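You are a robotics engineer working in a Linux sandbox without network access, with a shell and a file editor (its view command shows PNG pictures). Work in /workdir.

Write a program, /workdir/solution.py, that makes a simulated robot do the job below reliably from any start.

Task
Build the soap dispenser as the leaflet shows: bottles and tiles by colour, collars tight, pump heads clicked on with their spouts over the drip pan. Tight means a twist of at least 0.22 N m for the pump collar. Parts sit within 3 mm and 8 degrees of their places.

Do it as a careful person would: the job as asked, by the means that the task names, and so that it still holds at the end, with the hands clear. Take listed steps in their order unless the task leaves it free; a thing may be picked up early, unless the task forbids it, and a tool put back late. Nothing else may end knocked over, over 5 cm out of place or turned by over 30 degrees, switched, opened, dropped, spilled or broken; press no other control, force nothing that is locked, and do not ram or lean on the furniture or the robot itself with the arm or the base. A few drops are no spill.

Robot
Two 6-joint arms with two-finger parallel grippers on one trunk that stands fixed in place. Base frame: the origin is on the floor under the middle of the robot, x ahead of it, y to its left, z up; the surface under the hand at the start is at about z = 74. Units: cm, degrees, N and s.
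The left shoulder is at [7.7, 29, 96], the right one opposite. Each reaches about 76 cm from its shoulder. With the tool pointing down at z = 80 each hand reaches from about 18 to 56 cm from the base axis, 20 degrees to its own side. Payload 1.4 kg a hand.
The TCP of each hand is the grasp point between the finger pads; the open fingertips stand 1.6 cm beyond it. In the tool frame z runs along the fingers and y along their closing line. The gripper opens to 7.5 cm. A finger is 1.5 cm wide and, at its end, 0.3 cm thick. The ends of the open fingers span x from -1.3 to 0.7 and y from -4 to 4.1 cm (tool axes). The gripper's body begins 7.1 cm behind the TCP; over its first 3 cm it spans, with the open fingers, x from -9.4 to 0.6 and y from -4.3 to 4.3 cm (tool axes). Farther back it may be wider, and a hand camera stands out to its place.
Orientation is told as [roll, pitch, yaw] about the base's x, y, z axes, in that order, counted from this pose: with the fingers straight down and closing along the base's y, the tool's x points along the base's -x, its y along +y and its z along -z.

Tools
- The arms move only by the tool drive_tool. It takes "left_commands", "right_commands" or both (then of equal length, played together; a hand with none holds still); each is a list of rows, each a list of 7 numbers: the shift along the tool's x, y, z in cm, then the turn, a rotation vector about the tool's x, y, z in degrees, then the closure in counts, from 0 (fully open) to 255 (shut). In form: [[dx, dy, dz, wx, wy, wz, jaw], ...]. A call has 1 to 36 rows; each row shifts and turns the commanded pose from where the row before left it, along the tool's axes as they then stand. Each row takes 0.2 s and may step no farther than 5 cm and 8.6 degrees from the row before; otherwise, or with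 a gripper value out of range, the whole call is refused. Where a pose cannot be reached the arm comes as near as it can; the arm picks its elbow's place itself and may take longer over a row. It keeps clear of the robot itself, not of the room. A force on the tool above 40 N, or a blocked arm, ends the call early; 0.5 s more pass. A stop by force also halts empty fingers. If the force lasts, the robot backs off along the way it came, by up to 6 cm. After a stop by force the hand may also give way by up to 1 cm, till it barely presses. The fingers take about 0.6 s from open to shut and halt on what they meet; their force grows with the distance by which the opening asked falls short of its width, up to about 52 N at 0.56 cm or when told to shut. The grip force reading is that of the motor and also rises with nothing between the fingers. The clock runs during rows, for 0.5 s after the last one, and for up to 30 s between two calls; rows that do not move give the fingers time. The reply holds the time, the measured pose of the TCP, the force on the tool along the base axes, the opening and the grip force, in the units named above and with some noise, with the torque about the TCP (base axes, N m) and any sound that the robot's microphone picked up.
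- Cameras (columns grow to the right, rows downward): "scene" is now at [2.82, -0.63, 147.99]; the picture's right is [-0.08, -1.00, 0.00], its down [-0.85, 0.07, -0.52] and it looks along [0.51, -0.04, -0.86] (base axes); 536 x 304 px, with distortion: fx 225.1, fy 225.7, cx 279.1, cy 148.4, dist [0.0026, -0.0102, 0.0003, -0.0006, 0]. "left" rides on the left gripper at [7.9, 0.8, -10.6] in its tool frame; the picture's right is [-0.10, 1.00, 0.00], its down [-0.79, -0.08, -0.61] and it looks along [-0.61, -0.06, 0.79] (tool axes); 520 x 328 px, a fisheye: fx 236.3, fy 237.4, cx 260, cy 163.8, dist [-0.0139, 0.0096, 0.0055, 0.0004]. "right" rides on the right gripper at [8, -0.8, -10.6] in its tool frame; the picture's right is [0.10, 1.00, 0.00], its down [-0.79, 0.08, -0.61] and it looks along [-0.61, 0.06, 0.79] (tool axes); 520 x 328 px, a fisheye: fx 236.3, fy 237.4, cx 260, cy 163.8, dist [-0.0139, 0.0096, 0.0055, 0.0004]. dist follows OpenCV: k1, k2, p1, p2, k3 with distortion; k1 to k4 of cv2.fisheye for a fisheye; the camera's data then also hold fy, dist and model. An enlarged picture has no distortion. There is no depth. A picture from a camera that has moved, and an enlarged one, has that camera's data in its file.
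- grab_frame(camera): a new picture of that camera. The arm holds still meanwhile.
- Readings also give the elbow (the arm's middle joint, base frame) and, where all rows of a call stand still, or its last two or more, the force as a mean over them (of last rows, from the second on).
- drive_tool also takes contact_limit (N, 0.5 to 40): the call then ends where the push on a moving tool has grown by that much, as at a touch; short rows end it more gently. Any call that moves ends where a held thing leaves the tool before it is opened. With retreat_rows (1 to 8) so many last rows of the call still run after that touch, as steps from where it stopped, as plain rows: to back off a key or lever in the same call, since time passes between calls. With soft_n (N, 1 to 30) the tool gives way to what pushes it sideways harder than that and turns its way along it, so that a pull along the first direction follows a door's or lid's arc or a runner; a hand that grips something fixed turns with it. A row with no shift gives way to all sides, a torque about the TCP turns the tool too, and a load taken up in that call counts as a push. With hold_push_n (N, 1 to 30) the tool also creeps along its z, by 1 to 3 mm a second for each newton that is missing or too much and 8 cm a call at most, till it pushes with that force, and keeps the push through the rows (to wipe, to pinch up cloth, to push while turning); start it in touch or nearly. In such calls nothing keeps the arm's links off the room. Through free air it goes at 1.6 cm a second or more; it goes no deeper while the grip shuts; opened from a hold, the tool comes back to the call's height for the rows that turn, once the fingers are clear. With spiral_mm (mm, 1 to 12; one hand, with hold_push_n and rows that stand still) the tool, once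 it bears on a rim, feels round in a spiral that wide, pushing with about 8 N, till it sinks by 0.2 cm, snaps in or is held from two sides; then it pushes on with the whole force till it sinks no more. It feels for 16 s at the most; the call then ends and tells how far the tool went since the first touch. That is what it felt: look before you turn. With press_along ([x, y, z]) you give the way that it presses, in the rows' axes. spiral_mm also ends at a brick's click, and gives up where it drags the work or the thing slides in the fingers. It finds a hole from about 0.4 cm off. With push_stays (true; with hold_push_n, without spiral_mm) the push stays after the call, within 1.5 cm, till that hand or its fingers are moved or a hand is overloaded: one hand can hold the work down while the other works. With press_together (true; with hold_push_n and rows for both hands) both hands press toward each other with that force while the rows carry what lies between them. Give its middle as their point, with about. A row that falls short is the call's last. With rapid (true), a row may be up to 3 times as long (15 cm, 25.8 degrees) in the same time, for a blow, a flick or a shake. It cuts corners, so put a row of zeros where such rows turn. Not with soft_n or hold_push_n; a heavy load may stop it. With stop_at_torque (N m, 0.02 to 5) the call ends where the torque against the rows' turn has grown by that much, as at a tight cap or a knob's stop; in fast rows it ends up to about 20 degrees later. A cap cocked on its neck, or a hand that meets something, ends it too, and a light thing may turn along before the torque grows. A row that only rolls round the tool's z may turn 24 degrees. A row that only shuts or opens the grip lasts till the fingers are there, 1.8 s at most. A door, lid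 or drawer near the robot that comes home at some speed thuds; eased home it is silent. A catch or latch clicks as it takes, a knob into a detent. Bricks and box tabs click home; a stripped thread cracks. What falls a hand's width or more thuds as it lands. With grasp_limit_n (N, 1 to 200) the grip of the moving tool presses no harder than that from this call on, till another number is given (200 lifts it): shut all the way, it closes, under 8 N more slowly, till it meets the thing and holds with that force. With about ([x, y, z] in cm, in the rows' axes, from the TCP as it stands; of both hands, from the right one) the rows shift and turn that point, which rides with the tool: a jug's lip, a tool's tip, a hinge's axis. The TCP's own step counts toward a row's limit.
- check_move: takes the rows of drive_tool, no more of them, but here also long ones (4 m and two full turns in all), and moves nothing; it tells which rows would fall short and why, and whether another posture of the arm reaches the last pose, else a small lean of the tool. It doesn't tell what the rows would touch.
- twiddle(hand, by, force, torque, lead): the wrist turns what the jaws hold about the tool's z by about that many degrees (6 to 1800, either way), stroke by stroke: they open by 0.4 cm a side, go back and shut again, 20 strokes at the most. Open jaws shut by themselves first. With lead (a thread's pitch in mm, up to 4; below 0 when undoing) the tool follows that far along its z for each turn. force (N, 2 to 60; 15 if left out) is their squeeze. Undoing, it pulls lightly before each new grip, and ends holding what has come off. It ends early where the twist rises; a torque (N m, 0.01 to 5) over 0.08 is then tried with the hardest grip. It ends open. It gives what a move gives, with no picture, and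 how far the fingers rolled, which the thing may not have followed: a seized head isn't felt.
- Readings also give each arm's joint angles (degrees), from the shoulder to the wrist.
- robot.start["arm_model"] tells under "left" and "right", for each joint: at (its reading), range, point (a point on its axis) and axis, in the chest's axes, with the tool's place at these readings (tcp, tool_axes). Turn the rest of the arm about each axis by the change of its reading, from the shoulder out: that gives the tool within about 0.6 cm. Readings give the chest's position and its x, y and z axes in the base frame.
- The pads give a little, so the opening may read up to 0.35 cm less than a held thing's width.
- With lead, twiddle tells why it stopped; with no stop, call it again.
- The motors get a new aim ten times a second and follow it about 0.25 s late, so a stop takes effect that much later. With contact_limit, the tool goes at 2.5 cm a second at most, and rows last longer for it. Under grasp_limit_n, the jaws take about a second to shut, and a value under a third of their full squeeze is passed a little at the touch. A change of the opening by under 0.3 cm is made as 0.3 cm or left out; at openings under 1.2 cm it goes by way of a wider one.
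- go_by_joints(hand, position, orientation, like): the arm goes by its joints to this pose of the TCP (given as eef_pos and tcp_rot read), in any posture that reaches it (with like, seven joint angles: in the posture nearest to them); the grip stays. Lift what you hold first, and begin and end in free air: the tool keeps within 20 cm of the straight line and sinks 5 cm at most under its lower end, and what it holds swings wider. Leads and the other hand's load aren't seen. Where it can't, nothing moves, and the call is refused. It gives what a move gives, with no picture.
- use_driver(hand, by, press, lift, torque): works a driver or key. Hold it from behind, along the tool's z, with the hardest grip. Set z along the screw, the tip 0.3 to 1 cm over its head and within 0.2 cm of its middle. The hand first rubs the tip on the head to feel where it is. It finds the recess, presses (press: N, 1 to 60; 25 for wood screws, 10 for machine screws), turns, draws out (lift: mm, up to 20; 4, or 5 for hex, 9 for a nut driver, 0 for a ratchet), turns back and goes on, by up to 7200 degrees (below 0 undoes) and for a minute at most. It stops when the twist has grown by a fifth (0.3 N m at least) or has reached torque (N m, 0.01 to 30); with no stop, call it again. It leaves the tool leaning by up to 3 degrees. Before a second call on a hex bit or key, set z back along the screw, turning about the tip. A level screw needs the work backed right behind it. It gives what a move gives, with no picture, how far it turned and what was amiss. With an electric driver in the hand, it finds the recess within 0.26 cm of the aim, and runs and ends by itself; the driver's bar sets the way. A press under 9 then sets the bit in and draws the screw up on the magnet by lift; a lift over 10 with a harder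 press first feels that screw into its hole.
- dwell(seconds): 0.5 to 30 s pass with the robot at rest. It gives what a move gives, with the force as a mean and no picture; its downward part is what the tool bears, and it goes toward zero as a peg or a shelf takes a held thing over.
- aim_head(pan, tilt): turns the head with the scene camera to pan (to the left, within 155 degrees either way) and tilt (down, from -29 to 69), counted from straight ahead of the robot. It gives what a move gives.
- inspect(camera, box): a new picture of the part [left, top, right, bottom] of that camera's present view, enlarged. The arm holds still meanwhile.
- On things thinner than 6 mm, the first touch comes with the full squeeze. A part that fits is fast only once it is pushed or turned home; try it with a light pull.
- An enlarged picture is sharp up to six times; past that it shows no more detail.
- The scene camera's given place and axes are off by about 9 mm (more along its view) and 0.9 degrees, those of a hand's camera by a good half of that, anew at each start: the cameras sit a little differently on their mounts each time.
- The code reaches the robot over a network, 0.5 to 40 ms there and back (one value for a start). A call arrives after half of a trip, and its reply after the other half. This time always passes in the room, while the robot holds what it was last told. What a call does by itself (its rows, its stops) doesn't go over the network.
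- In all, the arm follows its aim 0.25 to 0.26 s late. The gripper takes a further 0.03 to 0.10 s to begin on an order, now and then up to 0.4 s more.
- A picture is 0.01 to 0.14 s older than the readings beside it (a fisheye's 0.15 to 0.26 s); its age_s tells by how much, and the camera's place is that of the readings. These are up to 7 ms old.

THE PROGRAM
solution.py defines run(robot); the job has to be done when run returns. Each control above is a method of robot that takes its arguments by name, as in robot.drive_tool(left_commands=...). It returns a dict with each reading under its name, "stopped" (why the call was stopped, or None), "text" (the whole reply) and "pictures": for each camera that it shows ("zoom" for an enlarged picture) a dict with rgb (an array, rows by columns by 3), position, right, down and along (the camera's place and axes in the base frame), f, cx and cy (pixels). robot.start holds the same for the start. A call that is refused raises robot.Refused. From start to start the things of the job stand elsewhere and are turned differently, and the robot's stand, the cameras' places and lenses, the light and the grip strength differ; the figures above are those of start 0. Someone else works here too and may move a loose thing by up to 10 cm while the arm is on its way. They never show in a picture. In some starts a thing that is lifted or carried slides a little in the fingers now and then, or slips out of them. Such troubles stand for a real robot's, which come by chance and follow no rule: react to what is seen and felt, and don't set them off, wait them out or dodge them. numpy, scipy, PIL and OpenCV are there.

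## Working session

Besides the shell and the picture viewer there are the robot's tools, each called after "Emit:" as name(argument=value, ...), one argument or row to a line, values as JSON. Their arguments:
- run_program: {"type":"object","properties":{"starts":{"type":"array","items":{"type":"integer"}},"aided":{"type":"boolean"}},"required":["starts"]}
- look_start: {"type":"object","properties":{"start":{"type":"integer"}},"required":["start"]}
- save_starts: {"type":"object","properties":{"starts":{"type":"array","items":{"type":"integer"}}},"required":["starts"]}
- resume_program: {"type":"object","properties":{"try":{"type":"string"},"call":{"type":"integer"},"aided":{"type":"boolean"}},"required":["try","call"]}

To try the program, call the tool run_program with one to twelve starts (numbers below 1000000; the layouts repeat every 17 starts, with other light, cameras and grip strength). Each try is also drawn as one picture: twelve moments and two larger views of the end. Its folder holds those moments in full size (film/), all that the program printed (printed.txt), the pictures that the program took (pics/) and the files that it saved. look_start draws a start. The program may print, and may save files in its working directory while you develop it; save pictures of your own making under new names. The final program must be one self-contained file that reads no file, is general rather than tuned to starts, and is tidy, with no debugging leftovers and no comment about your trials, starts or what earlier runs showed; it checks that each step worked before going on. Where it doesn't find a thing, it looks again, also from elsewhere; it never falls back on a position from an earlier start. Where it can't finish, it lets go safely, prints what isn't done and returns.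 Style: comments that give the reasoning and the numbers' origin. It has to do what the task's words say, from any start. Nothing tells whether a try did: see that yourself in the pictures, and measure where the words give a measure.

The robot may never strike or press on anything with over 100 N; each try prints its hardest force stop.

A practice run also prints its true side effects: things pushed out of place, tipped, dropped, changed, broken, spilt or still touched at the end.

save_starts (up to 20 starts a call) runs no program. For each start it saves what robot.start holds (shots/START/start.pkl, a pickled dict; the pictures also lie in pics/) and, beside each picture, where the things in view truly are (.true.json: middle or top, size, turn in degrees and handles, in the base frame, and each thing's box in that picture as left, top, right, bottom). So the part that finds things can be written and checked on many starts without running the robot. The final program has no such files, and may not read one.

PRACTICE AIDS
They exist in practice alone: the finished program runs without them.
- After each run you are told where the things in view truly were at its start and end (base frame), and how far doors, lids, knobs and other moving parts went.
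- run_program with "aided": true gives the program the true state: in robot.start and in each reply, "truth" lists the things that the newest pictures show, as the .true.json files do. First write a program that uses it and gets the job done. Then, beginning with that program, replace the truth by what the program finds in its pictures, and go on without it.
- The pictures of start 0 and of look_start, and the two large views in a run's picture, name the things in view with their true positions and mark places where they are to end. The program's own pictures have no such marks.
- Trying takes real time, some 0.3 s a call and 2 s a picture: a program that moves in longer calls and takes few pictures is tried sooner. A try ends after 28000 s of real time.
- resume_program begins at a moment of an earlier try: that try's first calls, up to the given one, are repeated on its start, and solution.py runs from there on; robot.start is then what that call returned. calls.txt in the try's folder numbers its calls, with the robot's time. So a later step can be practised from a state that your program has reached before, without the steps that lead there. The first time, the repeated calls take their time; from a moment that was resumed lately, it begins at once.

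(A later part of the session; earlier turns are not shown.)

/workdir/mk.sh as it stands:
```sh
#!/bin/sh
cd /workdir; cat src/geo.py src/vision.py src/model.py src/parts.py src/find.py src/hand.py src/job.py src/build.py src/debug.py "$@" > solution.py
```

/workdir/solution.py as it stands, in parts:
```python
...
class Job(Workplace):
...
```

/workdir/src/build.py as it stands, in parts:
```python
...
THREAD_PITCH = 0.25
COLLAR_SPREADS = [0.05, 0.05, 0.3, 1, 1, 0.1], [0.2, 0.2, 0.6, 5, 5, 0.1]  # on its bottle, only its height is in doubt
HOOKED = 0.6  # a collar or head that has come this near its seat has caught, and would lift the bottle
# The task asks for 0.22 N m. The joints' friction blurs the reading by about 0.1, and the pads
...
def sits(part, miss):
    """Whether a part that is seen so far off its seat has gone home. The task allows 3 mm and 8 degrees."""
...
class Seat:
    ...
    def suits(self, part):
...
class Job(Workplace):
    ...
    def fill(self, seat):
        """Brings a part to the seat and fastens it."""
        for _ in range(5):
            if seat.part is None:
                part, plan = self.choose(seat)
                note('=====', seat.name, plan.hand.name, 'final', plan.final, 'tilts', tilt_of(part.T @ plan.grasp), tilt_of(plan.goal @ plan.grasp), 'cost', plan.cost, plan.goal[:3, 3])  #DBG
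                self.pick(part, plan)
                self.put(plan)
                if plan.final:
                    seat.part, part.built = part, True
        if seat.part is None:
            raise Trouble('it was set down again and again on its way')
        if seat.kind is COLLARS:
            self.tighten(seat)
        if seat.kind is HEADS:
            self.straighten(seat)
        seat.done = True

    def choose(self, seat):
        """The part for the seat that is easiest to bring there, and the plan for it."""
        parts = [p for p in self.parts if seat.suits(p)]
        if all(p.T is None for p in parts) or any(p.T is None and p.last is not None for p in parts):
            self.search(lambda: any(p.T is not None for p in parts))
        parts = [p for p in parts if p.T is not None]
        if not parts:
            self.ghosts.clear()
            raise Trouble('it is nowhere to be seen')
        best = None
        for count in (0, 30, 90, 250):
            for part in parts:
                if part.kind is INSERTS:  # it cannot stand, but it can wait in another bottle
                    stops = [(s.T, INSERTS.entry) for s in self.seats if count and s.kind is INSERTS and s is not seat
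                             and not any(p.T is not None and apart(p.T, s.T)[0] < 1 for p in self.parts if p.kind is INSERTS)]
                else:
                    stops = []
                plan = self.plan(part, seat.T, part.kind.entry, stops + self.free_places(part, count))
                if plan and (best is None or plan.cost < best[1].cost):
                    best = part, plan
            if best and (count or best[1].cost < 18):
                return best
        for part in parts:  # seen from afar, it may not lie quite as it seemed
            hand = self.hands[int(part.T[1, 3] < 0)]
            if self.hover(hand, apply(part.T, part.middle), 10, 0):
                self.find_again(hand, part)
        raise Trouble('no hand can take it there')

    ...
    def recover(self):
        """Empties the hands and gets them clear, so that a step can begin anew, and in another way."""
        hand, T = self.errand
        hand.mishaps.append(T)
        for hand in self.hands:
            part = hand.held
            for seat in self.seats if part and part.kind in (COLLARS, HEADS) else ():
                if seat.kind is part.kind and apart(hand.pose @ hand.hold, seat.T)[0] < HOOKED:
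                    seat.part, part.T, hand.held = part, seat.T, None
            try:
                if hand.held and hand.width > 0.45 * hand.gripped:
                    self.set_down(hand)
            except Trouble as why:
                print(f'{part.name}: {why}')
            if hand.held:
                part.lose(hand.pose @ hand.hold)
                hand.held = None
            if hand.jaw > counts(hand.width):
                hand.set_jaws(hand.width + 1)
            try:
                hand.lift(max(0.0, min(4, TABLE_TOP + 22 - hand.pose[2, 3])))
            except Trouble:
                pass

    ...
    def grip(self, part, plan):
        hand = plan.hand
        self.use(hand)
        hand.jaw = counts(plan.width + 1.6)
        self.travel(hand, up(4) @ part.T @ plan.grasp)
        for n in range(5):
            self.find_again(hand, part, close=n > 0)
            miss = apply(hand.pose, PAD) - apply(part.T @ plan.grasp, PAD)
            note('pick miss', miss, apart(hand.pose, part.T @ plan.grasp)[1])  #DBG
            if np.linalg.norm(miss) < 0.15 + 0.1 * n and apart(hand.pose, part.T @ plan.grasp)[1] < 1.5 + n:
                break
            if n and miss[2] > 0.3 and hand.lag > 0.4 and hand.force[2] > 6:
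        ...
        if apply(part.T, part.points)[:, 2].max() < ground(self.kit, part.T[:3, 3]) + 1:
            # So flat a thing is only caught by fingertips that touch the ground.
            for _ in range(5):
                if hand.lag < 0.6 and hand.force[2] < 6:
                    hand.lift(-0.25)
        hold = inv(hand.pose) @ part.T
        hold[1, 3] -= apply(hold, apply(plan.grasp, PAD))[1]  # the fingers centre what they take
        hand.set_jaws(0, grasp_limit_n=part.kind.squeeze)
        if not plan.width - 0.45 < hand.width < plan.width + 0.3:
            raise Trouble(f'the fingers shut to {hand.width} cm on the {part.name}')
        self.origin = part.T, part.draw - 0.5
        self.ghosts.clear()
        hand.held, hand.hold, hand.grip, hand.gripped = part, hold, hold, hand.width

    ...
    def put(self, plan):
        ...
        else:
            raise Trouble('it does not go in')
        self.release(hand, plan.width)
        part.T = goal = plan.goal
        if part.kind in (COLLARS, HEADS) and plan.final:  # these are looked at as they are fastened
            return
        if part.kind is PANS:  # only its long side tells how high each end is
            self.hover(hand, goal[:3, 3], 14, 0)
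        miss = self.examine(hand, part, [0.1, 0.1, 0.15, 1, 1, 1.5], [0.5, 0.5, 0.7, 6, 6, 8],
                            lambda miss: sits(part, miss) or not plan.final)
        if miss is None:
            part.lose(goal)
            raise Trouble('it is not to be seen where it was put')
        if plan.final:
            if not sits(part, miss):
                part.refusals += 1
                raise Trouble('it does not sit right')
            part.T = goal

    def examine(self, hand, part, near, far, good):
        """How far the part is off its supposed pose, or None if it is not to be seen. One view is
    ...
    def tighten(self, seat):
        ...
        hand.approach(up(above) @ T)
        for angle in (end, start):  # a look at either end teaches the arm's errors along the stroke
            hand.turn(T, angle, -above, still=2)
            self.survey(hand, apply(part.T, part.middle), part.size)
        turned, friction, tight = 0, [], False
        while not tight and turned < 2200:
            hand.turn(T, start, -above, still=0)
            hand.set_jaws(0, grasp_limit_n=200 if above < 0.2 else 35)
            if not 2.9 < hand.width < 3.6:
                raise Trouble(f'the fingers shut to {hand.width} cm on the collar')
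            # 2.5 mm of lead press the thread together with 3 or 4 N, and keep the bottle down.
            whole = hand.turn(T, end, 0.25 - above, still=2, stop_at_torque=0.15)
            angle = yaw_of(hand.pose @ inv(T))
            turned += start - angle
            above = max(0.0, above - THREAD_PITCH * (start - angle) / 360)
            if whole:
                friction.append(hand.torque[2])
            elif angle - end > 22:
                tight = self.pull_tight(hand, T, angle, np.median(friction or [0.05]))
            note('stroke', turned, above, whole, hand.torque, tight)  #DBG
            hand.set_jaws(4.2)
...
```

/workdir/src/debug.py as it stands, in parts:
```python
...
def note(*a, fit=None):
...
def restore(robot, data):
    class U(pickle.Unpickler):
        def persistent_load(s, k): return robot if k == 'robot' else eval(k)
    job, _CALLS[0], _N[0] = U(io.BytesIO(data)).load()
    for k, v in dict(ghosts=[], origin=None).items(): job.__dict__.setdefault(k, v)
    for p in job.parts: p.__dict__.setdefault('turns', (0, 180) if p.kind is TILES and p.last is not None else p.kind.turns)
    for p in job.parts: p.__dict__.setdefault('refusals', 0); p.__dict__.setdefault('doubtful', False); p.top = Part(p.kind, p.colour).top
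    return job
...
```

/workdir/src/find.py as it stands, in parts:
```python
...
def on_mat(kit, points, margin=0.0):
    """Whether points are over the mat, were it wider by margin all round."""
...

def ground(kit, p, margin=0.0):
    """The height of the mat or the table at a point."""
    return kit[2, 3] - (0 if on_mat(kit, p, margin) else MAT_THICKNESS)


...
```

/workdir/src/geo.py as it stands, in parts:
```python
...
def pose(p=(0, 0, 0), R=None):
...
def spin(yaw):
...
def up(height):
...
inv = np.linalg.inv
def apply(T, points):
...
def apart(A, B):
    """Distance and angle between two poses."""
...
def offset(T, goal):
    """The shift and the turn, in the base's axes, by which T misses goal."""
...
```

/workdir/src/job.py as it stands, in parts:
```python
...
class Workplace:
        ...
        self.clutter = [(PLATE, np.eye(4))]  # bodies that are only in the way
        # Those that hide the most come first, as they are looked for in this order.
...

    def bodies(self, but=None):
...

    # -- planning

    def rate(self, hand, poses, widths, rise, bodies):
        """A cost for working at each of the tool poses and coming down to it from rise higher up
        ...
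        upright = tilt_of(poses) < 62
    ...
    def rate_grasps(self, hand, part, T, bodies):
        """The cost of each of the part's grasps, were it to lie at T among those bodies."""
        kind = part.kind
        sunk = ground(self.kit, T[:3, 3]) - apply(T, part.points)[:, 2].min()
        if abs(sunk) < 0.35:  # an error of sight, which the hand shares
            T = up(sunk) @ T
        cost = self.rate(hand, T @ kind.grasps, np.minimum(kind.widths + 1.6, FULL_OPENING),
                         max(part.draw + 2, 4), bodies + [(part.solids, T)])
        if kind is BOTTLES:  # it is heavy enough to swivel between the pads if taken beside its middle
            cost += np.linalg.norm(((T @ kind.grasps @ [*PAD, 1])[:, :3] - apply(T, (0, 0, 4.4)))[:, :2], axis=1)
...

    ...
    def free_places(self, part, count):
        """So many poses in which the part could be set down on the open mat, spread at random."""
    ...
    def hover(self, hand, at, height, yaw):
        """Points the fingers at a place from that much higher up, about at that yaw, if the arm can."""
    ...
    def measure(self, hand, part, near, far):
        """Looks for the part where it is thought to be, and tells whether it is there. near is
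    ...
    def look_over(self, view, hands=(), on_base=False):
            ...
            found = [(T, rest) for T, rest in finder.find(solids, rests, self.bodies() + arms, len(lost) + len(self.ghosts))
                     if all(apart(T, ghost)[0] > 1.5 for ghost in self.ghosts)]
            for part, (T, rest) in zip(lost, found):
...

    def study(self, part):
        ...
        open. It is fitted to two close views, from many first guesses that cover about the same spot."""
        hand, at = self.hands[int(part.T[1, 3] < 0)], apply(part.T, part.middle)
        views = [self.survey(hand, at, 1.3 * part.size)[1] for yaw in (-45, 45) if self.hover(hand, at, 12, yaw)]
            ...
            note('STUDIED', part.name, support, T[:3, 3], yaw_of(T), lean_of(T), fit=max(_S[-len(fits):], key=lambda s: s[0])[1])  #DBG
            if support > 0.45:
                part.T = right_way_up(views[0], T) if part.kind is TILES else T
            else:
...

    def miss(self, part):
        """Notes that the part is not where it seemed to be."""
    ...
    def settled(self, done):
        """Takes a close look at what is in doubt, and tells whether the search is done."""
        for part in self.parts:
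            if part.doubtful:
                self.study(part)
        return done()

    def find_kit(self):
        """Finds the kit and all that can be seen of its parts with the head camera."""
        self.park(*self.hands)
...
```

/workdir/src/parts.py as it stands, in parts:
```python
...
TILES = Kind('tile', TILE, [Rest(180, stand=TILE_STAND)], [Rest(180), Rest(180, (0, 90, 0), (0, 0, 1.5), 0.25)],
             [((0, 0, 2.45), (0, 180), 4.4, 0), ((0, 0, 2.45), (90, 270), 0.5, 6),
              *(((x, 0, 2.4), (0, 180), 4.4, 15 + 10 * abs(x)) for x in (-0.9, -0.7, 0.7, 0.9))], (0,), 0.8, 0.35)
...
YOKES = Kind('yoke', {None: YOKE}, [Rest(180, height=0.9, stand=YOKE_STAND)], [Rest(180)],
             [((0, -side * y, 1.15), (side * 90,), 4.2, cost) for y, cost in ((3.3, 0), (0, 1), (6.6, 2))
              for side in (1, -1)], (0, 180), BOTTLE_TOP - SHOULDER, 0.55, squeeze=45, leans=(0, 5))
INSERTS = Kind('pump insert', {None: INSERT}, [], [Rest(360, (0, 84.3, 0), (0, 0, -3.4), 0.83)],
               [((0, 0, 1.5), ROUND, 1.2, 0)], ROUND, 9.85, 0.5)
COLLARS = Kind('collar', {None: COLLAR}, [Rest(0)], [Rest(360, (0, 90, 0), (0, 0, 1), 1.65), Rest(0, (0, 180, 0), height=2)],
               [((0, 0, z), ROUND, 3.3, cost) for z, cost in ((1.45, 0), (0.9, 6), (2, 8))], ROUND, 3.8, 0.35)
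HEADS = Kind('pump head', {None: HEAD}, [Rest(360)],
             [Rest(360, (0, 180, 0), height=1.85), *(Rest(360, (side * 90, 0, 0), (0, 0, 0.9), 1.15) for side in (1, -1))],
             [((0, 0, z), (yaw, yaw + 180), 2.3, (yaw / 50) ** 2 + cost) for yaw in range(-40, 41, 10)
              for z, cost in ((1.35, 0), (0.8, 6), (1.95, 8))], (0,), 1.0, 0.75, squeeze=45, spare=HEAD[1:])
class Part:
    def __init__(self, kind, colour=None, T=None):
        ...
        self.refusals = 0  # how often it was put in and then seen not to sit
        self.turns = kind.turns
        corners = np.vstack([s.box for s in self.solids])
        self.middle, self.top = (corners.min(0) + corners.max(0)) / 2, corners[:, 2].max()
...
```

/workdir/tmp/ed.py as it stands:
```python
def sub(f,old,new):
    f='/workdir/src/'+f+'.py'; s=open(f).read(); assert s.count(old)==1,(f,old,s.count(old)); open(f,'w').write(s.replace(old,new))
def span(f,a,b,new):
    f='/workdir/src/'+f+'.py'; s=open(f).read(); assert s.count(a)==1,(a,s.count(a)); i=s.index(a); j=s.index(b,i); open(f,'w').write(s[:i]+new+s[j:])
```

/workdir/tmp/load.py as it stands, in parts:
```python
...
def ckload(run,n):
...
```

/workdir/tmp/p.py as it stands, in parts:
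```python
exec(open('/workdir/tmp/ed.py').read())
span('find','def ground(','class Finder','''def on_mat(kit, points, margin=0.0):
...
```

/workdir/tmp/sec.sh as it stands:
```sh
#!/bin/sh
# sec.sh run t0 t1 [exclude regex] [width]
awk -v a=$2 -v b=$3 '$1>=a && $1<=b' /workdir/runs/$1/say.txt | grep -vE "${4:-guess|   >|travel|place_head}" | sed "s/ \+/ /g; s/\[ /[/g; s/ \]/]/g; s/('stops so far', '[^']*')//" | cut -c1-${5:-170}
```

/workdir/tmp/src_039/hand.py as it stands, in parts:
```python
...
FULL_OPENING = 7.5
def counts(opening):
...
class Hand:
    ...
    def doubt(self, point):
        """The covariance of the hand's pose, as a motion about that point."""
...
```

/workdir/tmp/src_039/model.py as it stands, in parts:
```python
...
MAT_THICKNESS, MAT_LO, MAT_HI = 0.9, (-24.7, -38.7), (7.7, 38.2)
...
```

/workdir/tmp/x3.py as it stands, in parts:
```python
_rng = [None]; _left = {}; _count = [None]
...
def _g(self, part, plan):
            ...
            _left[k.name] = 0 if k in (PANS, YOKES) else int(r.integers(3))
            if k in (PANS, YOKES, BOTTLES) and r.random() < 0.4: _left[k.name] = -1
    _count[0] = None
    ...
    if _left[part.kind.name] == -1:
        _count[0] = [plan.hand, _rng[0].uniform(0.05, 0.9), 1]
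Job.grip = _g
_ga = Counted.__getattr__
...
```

```bash
cd /workdir; for s in 2 10 13 7; do echo "--- $s"; grep -E "DROP|FOUND|STUDIED|TROUBLE" runs/040_start$s/say.txt | awk '$1>60' | sed "s/ \+/ /g; s/\[ /[/g; s/TROUBLE.*slipped.*//; s/TROUBLE.* no hand.*/NOHAND/; s/TROUBLE.*not where.*/NOTTHERE/; s/pump //" | awk 'NF>1' | tr '\n' ';' | cut -c1-2200; echo; done
```

```text
--- 2
105 ===== DROP pink tile 10 19 [45.17, 12.72, 91.87] 0.0 ;119 FOUND pink tile [44.64 24.64 75.15] -178.09 90.01 ;129 STUDIED pink tile 1.0 [41.61 25.03 74.73] 159.65 91.78 [f041];162 NOHAND;198 NOHAND;234 NOHAND;443 ===== DROP pink bottle 15 30 [47.41, 7.72, 101.31] 0.0 ;456 FOUND pink bottle [47.2 9.61 77.19] 129.73 89.99 ;471 STUDIED pink bottle 0.93 [45.16 9.28 81.03] 71.16 113.22 [f157];497 NOTTHERE;506 FOUND pink bottle [48.75 12.48 77.2 ] 166.01 90.02 ;521 STUDIED pink bottle 0.92 [48.11 11.96 78.61] 91.77 96.34 [f168];687 ===== DROP insert 2 14 [50.34, -26.32, 102.6] 0.0 ;696 FOUND insert [59. -30.71 76.06] -27.52 84.32 ;713 STUDIED insert 0.08 [59. -30.92 76.42] -26.24 80.57 [f251];759 FOUND insert [59.01 -30.71 76.06] -27.54 84.32 ;776 STUDIED insert 0.07 [58.11 -31.92 77. ] -113.31 70.34 [f271];794 FOUND insert [63.74 -24.95 75.6 ] 8.13 81.02 ;805 STUDIED insert 0.03 [63.47 -24.12 77.34] 133.64 58.47 [f276];813 FOUND insert [63.69 -32.81 75.59] -27.77 81.7 ;826 STUDIED insert 0.01 [64.03 -32.4 76.6 ] 125.58 69.39 [f280];918 FOUND insert [41.93 -3.95 77.8 ] -93.6 84.24 ;933 STUDIED insert 0.71 [41.94 -3.44 77.57] 5.58 88.79 [f293];966 NOHAND;1002 NOHAND;1038 NOHAND;1074 NOHAND;1110 NOHAND;1211 ===== DROP head 4 20 [33.85, -25.24, 91.57] 0.0 ;1223 FOUND head [34.45 -26.47 74.9 ] -1.56 0.0 ;1243 STUDIED head 0.86 [34.55 -26.56 74.85] -0.64 0.84 [f346];1319 NOTTHERE;1326 FOUND head [34.12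 -17.26 74.9 ] 25.72 0.0 ;1345 STUDIED head 0.8 [34.15 -17.55 74.92] 25.74 4.43 [f375];

--- 10
84 STUDIED head 0.66 [28.44 -48.66 75.16] -123.5 1.18 [f015];166 FOUND pink tile [32.94 23.15 74.9 ] 0.84 0.02 ;176 ===== DROP pink tile 8 20 [39.72, 11.78, 93.92] 0.07 ;190 FOUND pink tile [48.41 9.03 75.15] 121.66 90.0 ;201 STUDIED pink tile 0.81 [48.54 8.97 74.84] 122.36 90.77 [f065];234 NOHAND;458 ===== DROP orange bottle 11 24 [48.19, 5.71, 102.85] 0.0 ;471 FOUND orange bottle [52.25 10.58 76.29] 28.8 91.67 ;493 STUDIED orange bottle 0.85 [52.08 10.68 76.02] -53.73 90.3 [f172];604 ===== DROP yoke 2 13 [27.61, -12.69, 84.46] 0.0 ;615 FOUND yoke [29.26 -9.53 74.91] 0.87 0.11 ;748 ===== DROP insert 6 10 [42.76, -17.47, 103.53] 0.0 ;880 FOUND insert [33.41 -16.23 78. ] -91.66 84.78 ;895 STUDIED insert 0.77 [34.3 -16.58 76.41] -130.66 97.82 [f289];928 NOHAND;963 NOHAND;1000 NOTTHERE;1137 FOUND insert [33.42 -16.37 78.04] -91.85 84.39 ;1153 STUDIED insert 0.74 [34.3 -16.22 76.44] -122.36 95.19 [f317];1185 NOTTHERE;1322 FOUND insert [38.44 -14.96 79.1 ] 86.72 77.11 ;1337 STUDIED insert 0.94 [38.61 -15. 78.83] 122.36 70.07 [f339];1369 NOHAND;1468 ===== DROP collar 2 22 [34.47, -42.19, 84.11] 0.0 ;1478 FOUND collar [35.81 -41.11 74.9 ] -0.1 0.01 ;1488 STUDIED collar 0.89 [35.99 -41.2 74.81] 132.3 2.64 [f395];1615 ===== DROP head 14 27 [43.36, -33.3, 98.44] 0.04 ;1628 FOUND head [30.12 -30.94 76.75] 24.64 179.99 ;1646 STUDIED head 0.71 [30.18 -31.17 76.69] -100.95 178.69 [f451];1755 NOHAND;1790 NOHAND;1826 NOHAND;1861 NOHAND;1897 NOHAND;

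--- 13
83 STUDIED head 0.7 [33.67 -27.8 74.83] -142.29 2.77 [f015];105 ===== DROP green tile 5 10 [51.97, 9.79, 84.91] 0.0 ;117 FOUND green tile [52.75 10.97 75.15] 156.65 90.0 ;127 STUDIED green tile 0.91 [49.48 12.6 75.83] -50.01 76.74 [f026];160 NOHAND;195 NOHAND;231 NOHAND;267 NOHAND;302 NOHAND;370 ===== DROP drip pan 3 16 [40.09, 26.62, 86.67] 0.0 ;381 FOUND drip pan [40.56 23.08 74.9 ] 0.47 0.01 ;536 ===== DROP yoke 8 13 [55.11, 2.88, 94.5] 0.0 ;581 FOUND yoke [46.64 -1.22 75.8 ] -1.94 0.01 ;619 NOHAND;648 NOHAND;677 NOHAND;706 NOHAND;737 NOHAND;754 ===== DROP insert 10 14 [58.48, 4.75, 102.29] 0.0 ;766 FOUND insert [67.13 11.54 75.22] 93.58 85.14 ;781 STUDIED insert 0.91 [67.15 11.87 75.16] -82.66 84.56 [f216];912 NOHAND;946 NOHAND;982 NOHAND;1018 NOHAND;1052 NOHAND;

--- 7
80 STUDIED collar 0.77 [54.65 -44.52 74.83] 20.6 1.53 [f015];161 ===== DROP orange tile 4 20 [47.7, 19.48, 90.93] 0.0 ;173 FOUND orange tile [46.73 18.48 74.9 ] -1.26 0.0 ;185 STUDIED orange tile 0.72 [48.36 18.67 75.03] 178.82 59.14 [f071];274 ===== DROP drip pan 2 15 [44.12, 24.41, 84.38] 0.0 ;285 FOUND drip pan [44.61 18.22 74.91] -0.31 0.11 ;407 ===== DROP orange bottle 4 25 [54.87, 33.25, 99.03] 0.0 ;432 FOUND orange bottle [61.22 34.83 76.29] 10.88 90.0 ;444 STUDIED orange bottle 0.43 [61. 34.94 76.24] 105.55 89.6 [f190];471 FOUND orange bottle [61.4 44.73 76.29] 23.0 90.0 ;489 STUDIED orange bottle 0.19 [62.12 44.3 77.04] -88.09 97.54 [f194];658 TROUBLE orange bottle it is nowhere to be seen ;681 FOUND orange bottle [60.99 34.84 76.54] 24.38 89.2 ;691 STUDIED orange bottle 0.59 [60.73 34.51 76.72] 113.11 89.93 [f212];777 ===== DROP yoke 8 13 [53.51, -4.59, 94.73] 0.0 ;948 FOUND yoke [51.9 -5.06 77.82] 0.45 0.39 ;985 NOHAND;1017 NOHAND;1051 NOHAND;1086 NOHAND;1120 NOHAND;1220 ===== DROP insert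 8 10 [57.07, -11.45, 101.98] 0.0 ;1287 FOUND insert [33.61 -40.38 76.06] -92.51 84.88 ;1299 STUDIED insert 0.28 [33.38 -40.65 75.26] 47.46 86.07 [f342];1362 FOUND insert [49.14 -13.28 77.55] -92.35 88.02 ;1379 STUDIED insert 0.65 [50.41 -12.96 77.02] 158.1 97.53 [f352];1412 NOHAND;1448 NOTTHERE;1569 FOUND insert [47.97 -10.64 77.73] -92.05 87.15 ;1585 STUDIED insert 0.76 [48.75 -10.55 76.57] 144.17 98.03 [f377];1618 NOHAND;1655 NOHAND;1691 NOHAND;1728 NOHAND;1901 ===== DROP head 13 21 [55.27, -19.46, 97.96] 0.0 ;1912 FOUND head [55.72 -20.38 76.05] -13.14 90.01 ;1930 STUDIED head 0.66 [55.87 -20.43 75.96] -3.56 87.63 [f463];
```

```bash
cd /workdir && cat > tmp/h3.py <<'EOF'
exec(open('tmp/load.py').read())
def at(run,t):
    for l in open(f'runs/{run}/say.txt'):
        if 'CHECKPOINT' in l and int(l.split()[0])>=t: return ckload(run,int(l.split()[2]))
if __name__=='__main__':
  for run,t,kind in (('040_start2',162,TILES),('040_start10',234,TILES),('040_start10',1755,HEADS),('040_start13',160,TILES),('040_start13',619,YOKES),('040_start13',912,INSERTS),('040_start7',985,YOKES)):
    job=at(run,t); part=[p for p in job.parts if p.kind is kind and p.fallen and not p.built][0]
    K=inv(job.kit)@part.T
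    out=[]
    for extra in (1.6,0.8,0.4):
        c=np.array([job.rate(h,part.T@kind.grasps,kind.widths+extra,4,job.bodies(part)+[part.body]) for h in job.hands])
        out.append((int(np.isfinite(c).sum()),round(c.min(),1)))
    c=np.array([job.rate_grasps(h,part,part.T,job.bodies(part)) for h in job.hands])
    print(run,part.name,apply(K,part.middle),K[:3,2],out,np.isfinite(c).sum())
EOF
python3 tmp/h3.py; tmp/sec.sh 040_start5 0 9999 "guess|place_head|locate|fit" 200 | grep -B7 -m1 "something holds"
```

```text
040_start2 pink tile [-4.52 25.41 -0.14] [-1.    0.09 -0.01] [(0, np.float64(inf)), (0, np.float64(inf)), (0, np.float64(inf))] 0
040_start10 pink tile [ 4.49 19.5   0.15] [-0.53  0.85 -0.01] [(1, np.float64(2.8)), (1, np.float64(2.8)), (1, np.float64(2.8))] 2
040_start10 pump head [-15.56 -22.26   1.  ] [-0.01  0.01 -1.  ] [(0, np.float64(inf)), (0, np.float64(inf)), (0, np.float64(inf))] 0
040_start13 green tile [-7.29 12.63  1.36] [-0.86  0.45 -0.22] [(0, np.float64(inf)), (0, np.float64(inf)), (0, np.float64(inf))] 0
040_start13 yoke [-11.78  -0.24   1.45] [-0.12 -0.    0.99] [(0, np.float64(inf)), (2, np.float64(3.6)), (4, np.float64(3.5))] 0
040_start13 pump insert [9.2  9.07 0.03] [-0.05  0.99  0.1 ] [(0, np.float64(inf)), (0, np.float64(inf)), (0, np.float64(inf))] 0
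040_start7 yoke [-6.08  0.96  3.34] [0. 0. 1.] [(0, np.float64(inf)), (0, np.float64(inf)), (0, np.float64(inf))] 0
1152 > r 7 [56.11 -19.7 87.44] lag [-0.04 -0.06 0.12] [0.16 -0.4 -0.11] F [1.31 1.26 1.51] M [-0.01 0.05 -0.02] w 2.81 0.1 
1152 pick miss [-0.09 -0.2 0.02] 0.36 
1153 > r 2 [56.14 -19.82 87.55] lag [0.04 -0.03 0.12] [0.01 -0.23 -0.21] F [0.67 0.59 1.09] M [0.07 0.06 0.06] w 1.09 30.2 {'grasp_limit_n': 30} 
1157 > r 15 [56.18 -19.72 99.92] lag [0.01 -0.05 0.12] [0.08 -0.27 -0.18] F [-7.45 -3.23 -3.32] M [0.02 -0.02 0.] w 1.09 30.4 
1157 travel right [53.29 0.33 100.94] rise 2 lack 0.1 
1161 > r 19 [53.66 0.66 101.82] lag [0.42 0.26 0.91] [1.26 -1.54 -0.04] F [4.66 2.32 8.27] M [-0.14 0.13 -0.05] w 1.09 30.3 
1163 > r 6 [54.55 1.51 101.5] lag [1.28 1.24 2.24] [4.08 -4.58 0.44] F [-2.9 -0.61 8.87] M [-0.06 0.04 -0.05] w 1.09 30.4 
1163 TROUBLE pink pump insert something holds the arm up 
```

```bash
cd /workdir && cat > tmp/e.py <<'EOF'
exec(open('/workdir/tmp/ed.py').read())
sub('job','''            if support > 0.45:
                part.T = right''','''            T = up(max(0.0, self.sunk(part, T))) @ T
            if support > 0.35:
                part.T = right''')
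sub('job','''        kind = part.kind
        sunk = ground(self.kit, T[:3, 3]) - apply(T, part.points)[:, 2].min()
        if abs(sunk) < 0.35:  # an error of sight, which the hand shares
            T = up(sunk) @ T
        cost = self.rate(hand, T @ kind.grasps, np.minimum(kind.widths + 1.6, FULL_OPENING),
                         max(part.draw + 2, 4), bodies + [(part.solids, T)])
''','''        kind = part.kind
        if self.sunk(part, T) > -0.35:  # an error of sight, which the hand shares
            T = up(self.sunk(part, T)) @ T
        cost = self.rate(hand, T @ kind.grasps, kind.widths + part.gape, max(part.draw + 2, 4), bodies + [(part.solids, T)])
''')
sub('job','''    # -- planning
''','''    def sunk(self, part, T):
        """How deep the part would reach into the mat or the table, were it to lie at T."""
        points = apply(T, part.points)
        return (ground(self.kit, points, -0.4) - points[:, 2]).max()

    # -- planning
''')
sub('find','''    """The height of the mat or the table at a point."""
    return kit[2, 3] - (0 if on_mat(kit, p, margin) else MAT_THICKNESS)''','''    """The height of the mat or the table at points."""
    return kit[2, 3] - np.where(on_mat(kit, points, margin), 0, MAT_THICKNESS)''')
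sub('find','def ground(kit, p, margin','def ground(kit, points, margin')
sub('parts','''        self.turns = kind.turns
''','''        self.gape = 1.6  # how much wider than the part the fingers open to take it
        self.turns = kind.turns
''')
sub('debug',"p.__dict__.setdefault('refusals', 0);","p.__dict__.setdefault('refusals', 0); p.__dict__.setdefault('gape', 1.6);")
sub('build','hand.jaw = counts(plan.width + 1.6)','hand.jaw = counts(plan.width + part.gape)')
sub('build','''        for part in parts:  # seen from afar, it may not lie quite as it seemed
            hand = self.hands[int(part.T[1, 3] < 0)]
''','''        for part in parts:  # it may lie close to something, and not quite as it seemed from afar
            hand, part.gape = self.nearer_hand(part.T), 0.8
''')
sub('job','''        hand, at = self.hands[int(part.T[1, 3] < 0)], apply(part.T, part.middle)''','''        hand, at = self.nearer_hand(part.T), apply(part.T, part.middle)''')
sub('job','''    def sunk(self''','''    def nearer_hand(self, T):
        return self.hands[int(T[1, 3] < 0)]

    def sunk(self''')
sub('build','''        parts = [p for p in self.parts if seat.suits(p)]
        if all(''','''        parts = [p for p in self.parts if seat.suits(p)]
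        parts = [p for p in parts if p.fallen] or parts  # it may lie in the way of the others
        if all(''')
sub('build','''        for _ in range(5):
            if seat.part is None:
                part, plan = self.choose(seat)
''','''        for part in self.parts:
            if seat.suits(part) and part.fallen and part.T is None:
                self.follow(part, seat)
        for _ in range(5):
            if seat.part is None:
                part, plan = self.choose(seat)
''')
sub('build','''    def choose(self, seat):
''','''    def follow(self, part, seat):
        """Looks whether a part that fell has dropped straight into the seat, or back into the rack."""
        for T in (seat.T, self.origin[0]) if part.kind is INSERTS else (seat.T,):
            if np.linalg.norm((T - part.last)[:2, 3]) < 5 and not self.haunted(T):
                hand, part.T = self.nearer_hand(T), T
                if self.hover(hand, apply(T, (0, 0, part.top)), 8, 0) and self.measure(hand, part, *PUT_SPREADS):
                    note('FOLLOWED', part.name, offset(part.T, T))  #DBG
                    if part.kind is COLLARS and apart(part.T, T)[0] < HOOKED:
                        seat.part, part.T = part, T
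                    return
                part.T = None

    def choose(self, seat):
''')
sub('job','''    def sunk(self''','''    def haunted(self, T):
        return any(apart(T, ghost)[0] < 1.5 for ghost in self.ghosts)

    def sunk(self''')
sub('job','''if all(apart(T, ghost)[0] > 1.5 for ghost in self.ghosts)]''','''if not self.haunted(T)]''')
sub('build','''        miss = self.examine(hand, part, [0.1, 0.1, 0.15, 1, 1, 1.5], [0.5, 0.5, 0.7, 6, 6, 8],
                            lambda miss: sits(part, miss) or not plan.final)
''','''        miss = self.examine(hand, part, *PUT_SPREADS, lambda miss: sits(part, miss) or not plan.final)
''')
sub('build','''COLLAR_SPREADS = [0.05, 0.05, 0.3, 1, 1, 0.1], [0.2, 0.2, 0.6, 5, 5, 0.1]  # on its bottle, only its height is in doubt
''','''# How far off a part that was put down is likely to be, and may be. Of a collar, only the height is in doubt.
PUT_SPREADS = [0.1, 0.1, 0.15, 1, 1, 1.5], [0.5, 0.5, 0.7, 6, 6, 8]
COLLAR_SPREADS = [0.05, 0.05, 0.3, 1, 1, 0.1], [0.2, 0.2, 0.6, 5, 5, 0.1]
''')
sub('build','''        if not plan.width - 0.45 < hand.width < plan.width + 0.3:
''','''        if not plan.width - 0.45 < hand.width < plan.width + 0.3:
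            if hand.width < 0.2 and part.fallen:
                self.miss(part)
''')
sub('build','if hand.jaw > counts(hand.width):','if hand.jaw >= counts(hand.width - 0.2):')
sub('build','''            if not 2.9 < hand.width < 3.6:
''','''            if not 2.9 < hand.width < 3.6:
                if part.fallen:
                    seat.part = None
                    self.miss(part)
''')
EOF
python3 tmp/e.py; cat > tmp/h4.py <<'EOF'
__name__='x'; exec(open('tmp/h3.py').read().replace("__name__=='__main__'","0"))
EOF
cat > tmp/h4.py <<'EOF'
exec(open('tmp/h3.py').read().replace("__name__=='__main__'","0"))
kind=eval(sys.argv[1]); rest=kind.tumbles[int(sys.argv[2])]
for run,t in (('040_start10',1755),('040_start7',1800)):
    job=at(run,t); rng=np.random.default_rng(1); out=[]
    for h in job.hands: h.mishaps=[]
    part=[p for p in job.parts if p.kind is kind and (kind is not HEADS or not p.built)][0]; part.built=False
    seat=[s for s in job.seats if s.kind is kind and (s.part is part or not s.done)][0]
    for n in range(6):
        part.T=job.kit@pose((rng.uniform(-20,-8),rng.uniform(-35,-17),0))@spin(rng.uniform(0,360))@rest.pose
        c=np.array([job.rate_grasps(h,part,part.T,job.bodies(part)) for h in job.hands])
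        plan=job.plan(part,seat.T,kind.entry,job.free_places(part,60)) if np.isfinite(c).any() else None
        out.append((int(np.isfinite(c).sum()),plan and round(plan.cost)))
    print(run,len(kind.grasps),out)
EOF
(python3 tmp/h4.py HEADS 0; python3 tmp/h4.py HEADS 1) > tmp/o1 2>&1 & (python3 tmp/h4.py COLLARS 0; python3 tmp/h4.py COLLARS 1) > tmp/o2 2>&1; wait; cat tmp/o1 tmp/o2
```

```text
Still running in the background as job /tmp/bash_jobs.1000/72d4ce154b34 (pid 4398).
```

```bash
cd /workdir && cat tmp/o1 tmp/o2
```

```text
040_start10 1022 [(0, None), (0, None), (0, None), (0, None), (0, None), (0, None)]
040_start7 1022 [(0, None), (0, None), (0, None), (0, None), (0, None), (0, None)]
040_start10 1022 [(0, None), (0, None), (0, None), (0, None), (0, None), (0, None)]
040_start7 1022 [(0, None), (0, None), (0, None), (0, None), (0, None), (0, None)]
040_start10 1728 [(6, 11), (7, 13), (13, 13), (4, 15), (4, 16), (15, 12)]
040_start7 1728 [(18, 11), (16, 9), (22, 10), (0, None), (0, None), (21, 10)]
040_start10 1728 [(4, None), (4, None), (4, None), (1, None), (0, None), (3, None)]
040_start7 1728 [(10, 31), (12, 42), (12, 42), (6, 31), (2, 42), (4, 43)]
```

```bash
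cd /workdir && grep -E "DROP|FOUND|STUDIED|ROOM" runs/040_start8/say.txt | grep head | sed "s/ \+/ /g"; grep -A32 ROOM runs/040_start8/say.txt | grep -E "fit|pick|grasp_l" | sed "s/ \+/ /g" | cut -c1-180
cat > tmp/e.py <<'EOF'
s=open('/workdir/tmp/x3.py').read()
a=s.index('        _count[0] = [plan.hand'); b=s.index('Job.grip = _g')
s=s[:a]+'''        if _rng[0].random() < 0.5: _count[0] = [plan.hand, _rng[0].uniform(0.6, 0.99), 0]
        else: _late[0] = plan.hand
_late = [None]; _al = Job.align
def _a(self, hand, *a):
    if _late[0]: _count[0] = [hand, _rng[0].uniform(0.2, 0.99), 0]; _late[0] = None
    _al(self, hand, *a)
Job.align = _a
'''+s[b:]
s=s.replace("and r.random() < 0.4","and r.random() < 0.0")
open('/workdir/tmp/x4.py','w').write(s)
EOF
python3 tmp/e.py; ./mk.sh tmp/x4.py; python3 -m pyflakes solution.py 2>&1 | head
```

```text
5 FOUND pump head [ 37.71 -35.2 74.9 ] 0.61 0.0 
5 FOUND pump head [ 30.2 -23.88 74.9 ] 81.92 0.0 
5 FOUND pump head [ 25.85 -37.31 73.97] 106.83 1.5 
83 STUDIED pump head 0.56 [ 26.82 -37.02 74.51] 105.11 32.39 [f015]
730 ROOM pump head [ 26.82 -37.02 74.51] 13.79 [None, 21, None, 18, None, 18, None] 
760 ===== DROP pump head 20 32 [29.92, -28.45, 83.2] 0.06 
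837 FOUND pump head [ 30.54 -30.05 76.05] -145.63 89.99 
884 STUDIED pump head 0.56 [ 30.38 -30.21 76.05] -160.06 88.68 [f247]
752 fit pump head [-0.07 0.12 0.12 -0.35 0.22 -0.04] [0.07 0.02 0.11 2.64 2.35 3.82] sup 0.77 0.55 score 0.58 40 [f208]
752 fit pump head [-0.07 0.12 0.12 -0.16 0.55 -0.02] [0.07 0.02 0.12 5.33 2.06 8.75] sup 0.75 0.52 score 0.55 38 [f209]
752 pick miss [ 0.3 -0.08 4.04] 0.75 
754 fit pump head [-0. 0.01 0.04 0.48 -1.98 -1.2 ] [0.06 0.02 0.1 1.43 1.41 0.7 ] sup 0.64 0.63 score 0.29 76 [f211]
754 fit pump head [-0.02 0.03 0.07 1.94 -2.7 -0.43] [0.1 0.02 0.12 1.92 4.05 1.05] sup 0.62 0.56 score 0.28 72 [f212]
754 pick miss [-0.01 0.07 -0.01] 2.66 
756 fit pump head [ 0. -0. 0.03 -0.41 -2.08 -1.03] [0.05 0.01 0.07 0.87 0.96 0.59] sup 0.63 0.61 score 0.32 76 [f214]
756 fit pump head [ 0.02 -0. 0.02 -0.67 -2.76 -1.39] [0.11 0.02 0.09 1.92 4.88 1.51] sup 0.63 0.61 score 0.33 80 [f215]
756 pick miss [-0. -0.06 0.11] 2.41 
758 > r 2 [ 25.53 -37.57 76.98] lag [-0.05 -0.01 0.1 ] [ 0.17 -0.13 0.13] F [-0.18 0.85 0.67] M [0.01 0.04 0.01] w 2.16 41.7 {'grasp_limit_n': 45} 
782 fit green bottle [ 0.09 -0.34 -0.21 -0.21 -0.41 -0.53] [0.02 0.02 0.03 0.14 0.13 0.41] sup 0.93 0.89 score 0.66 213 [f217]
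python3.13: No module named pyflakes
```

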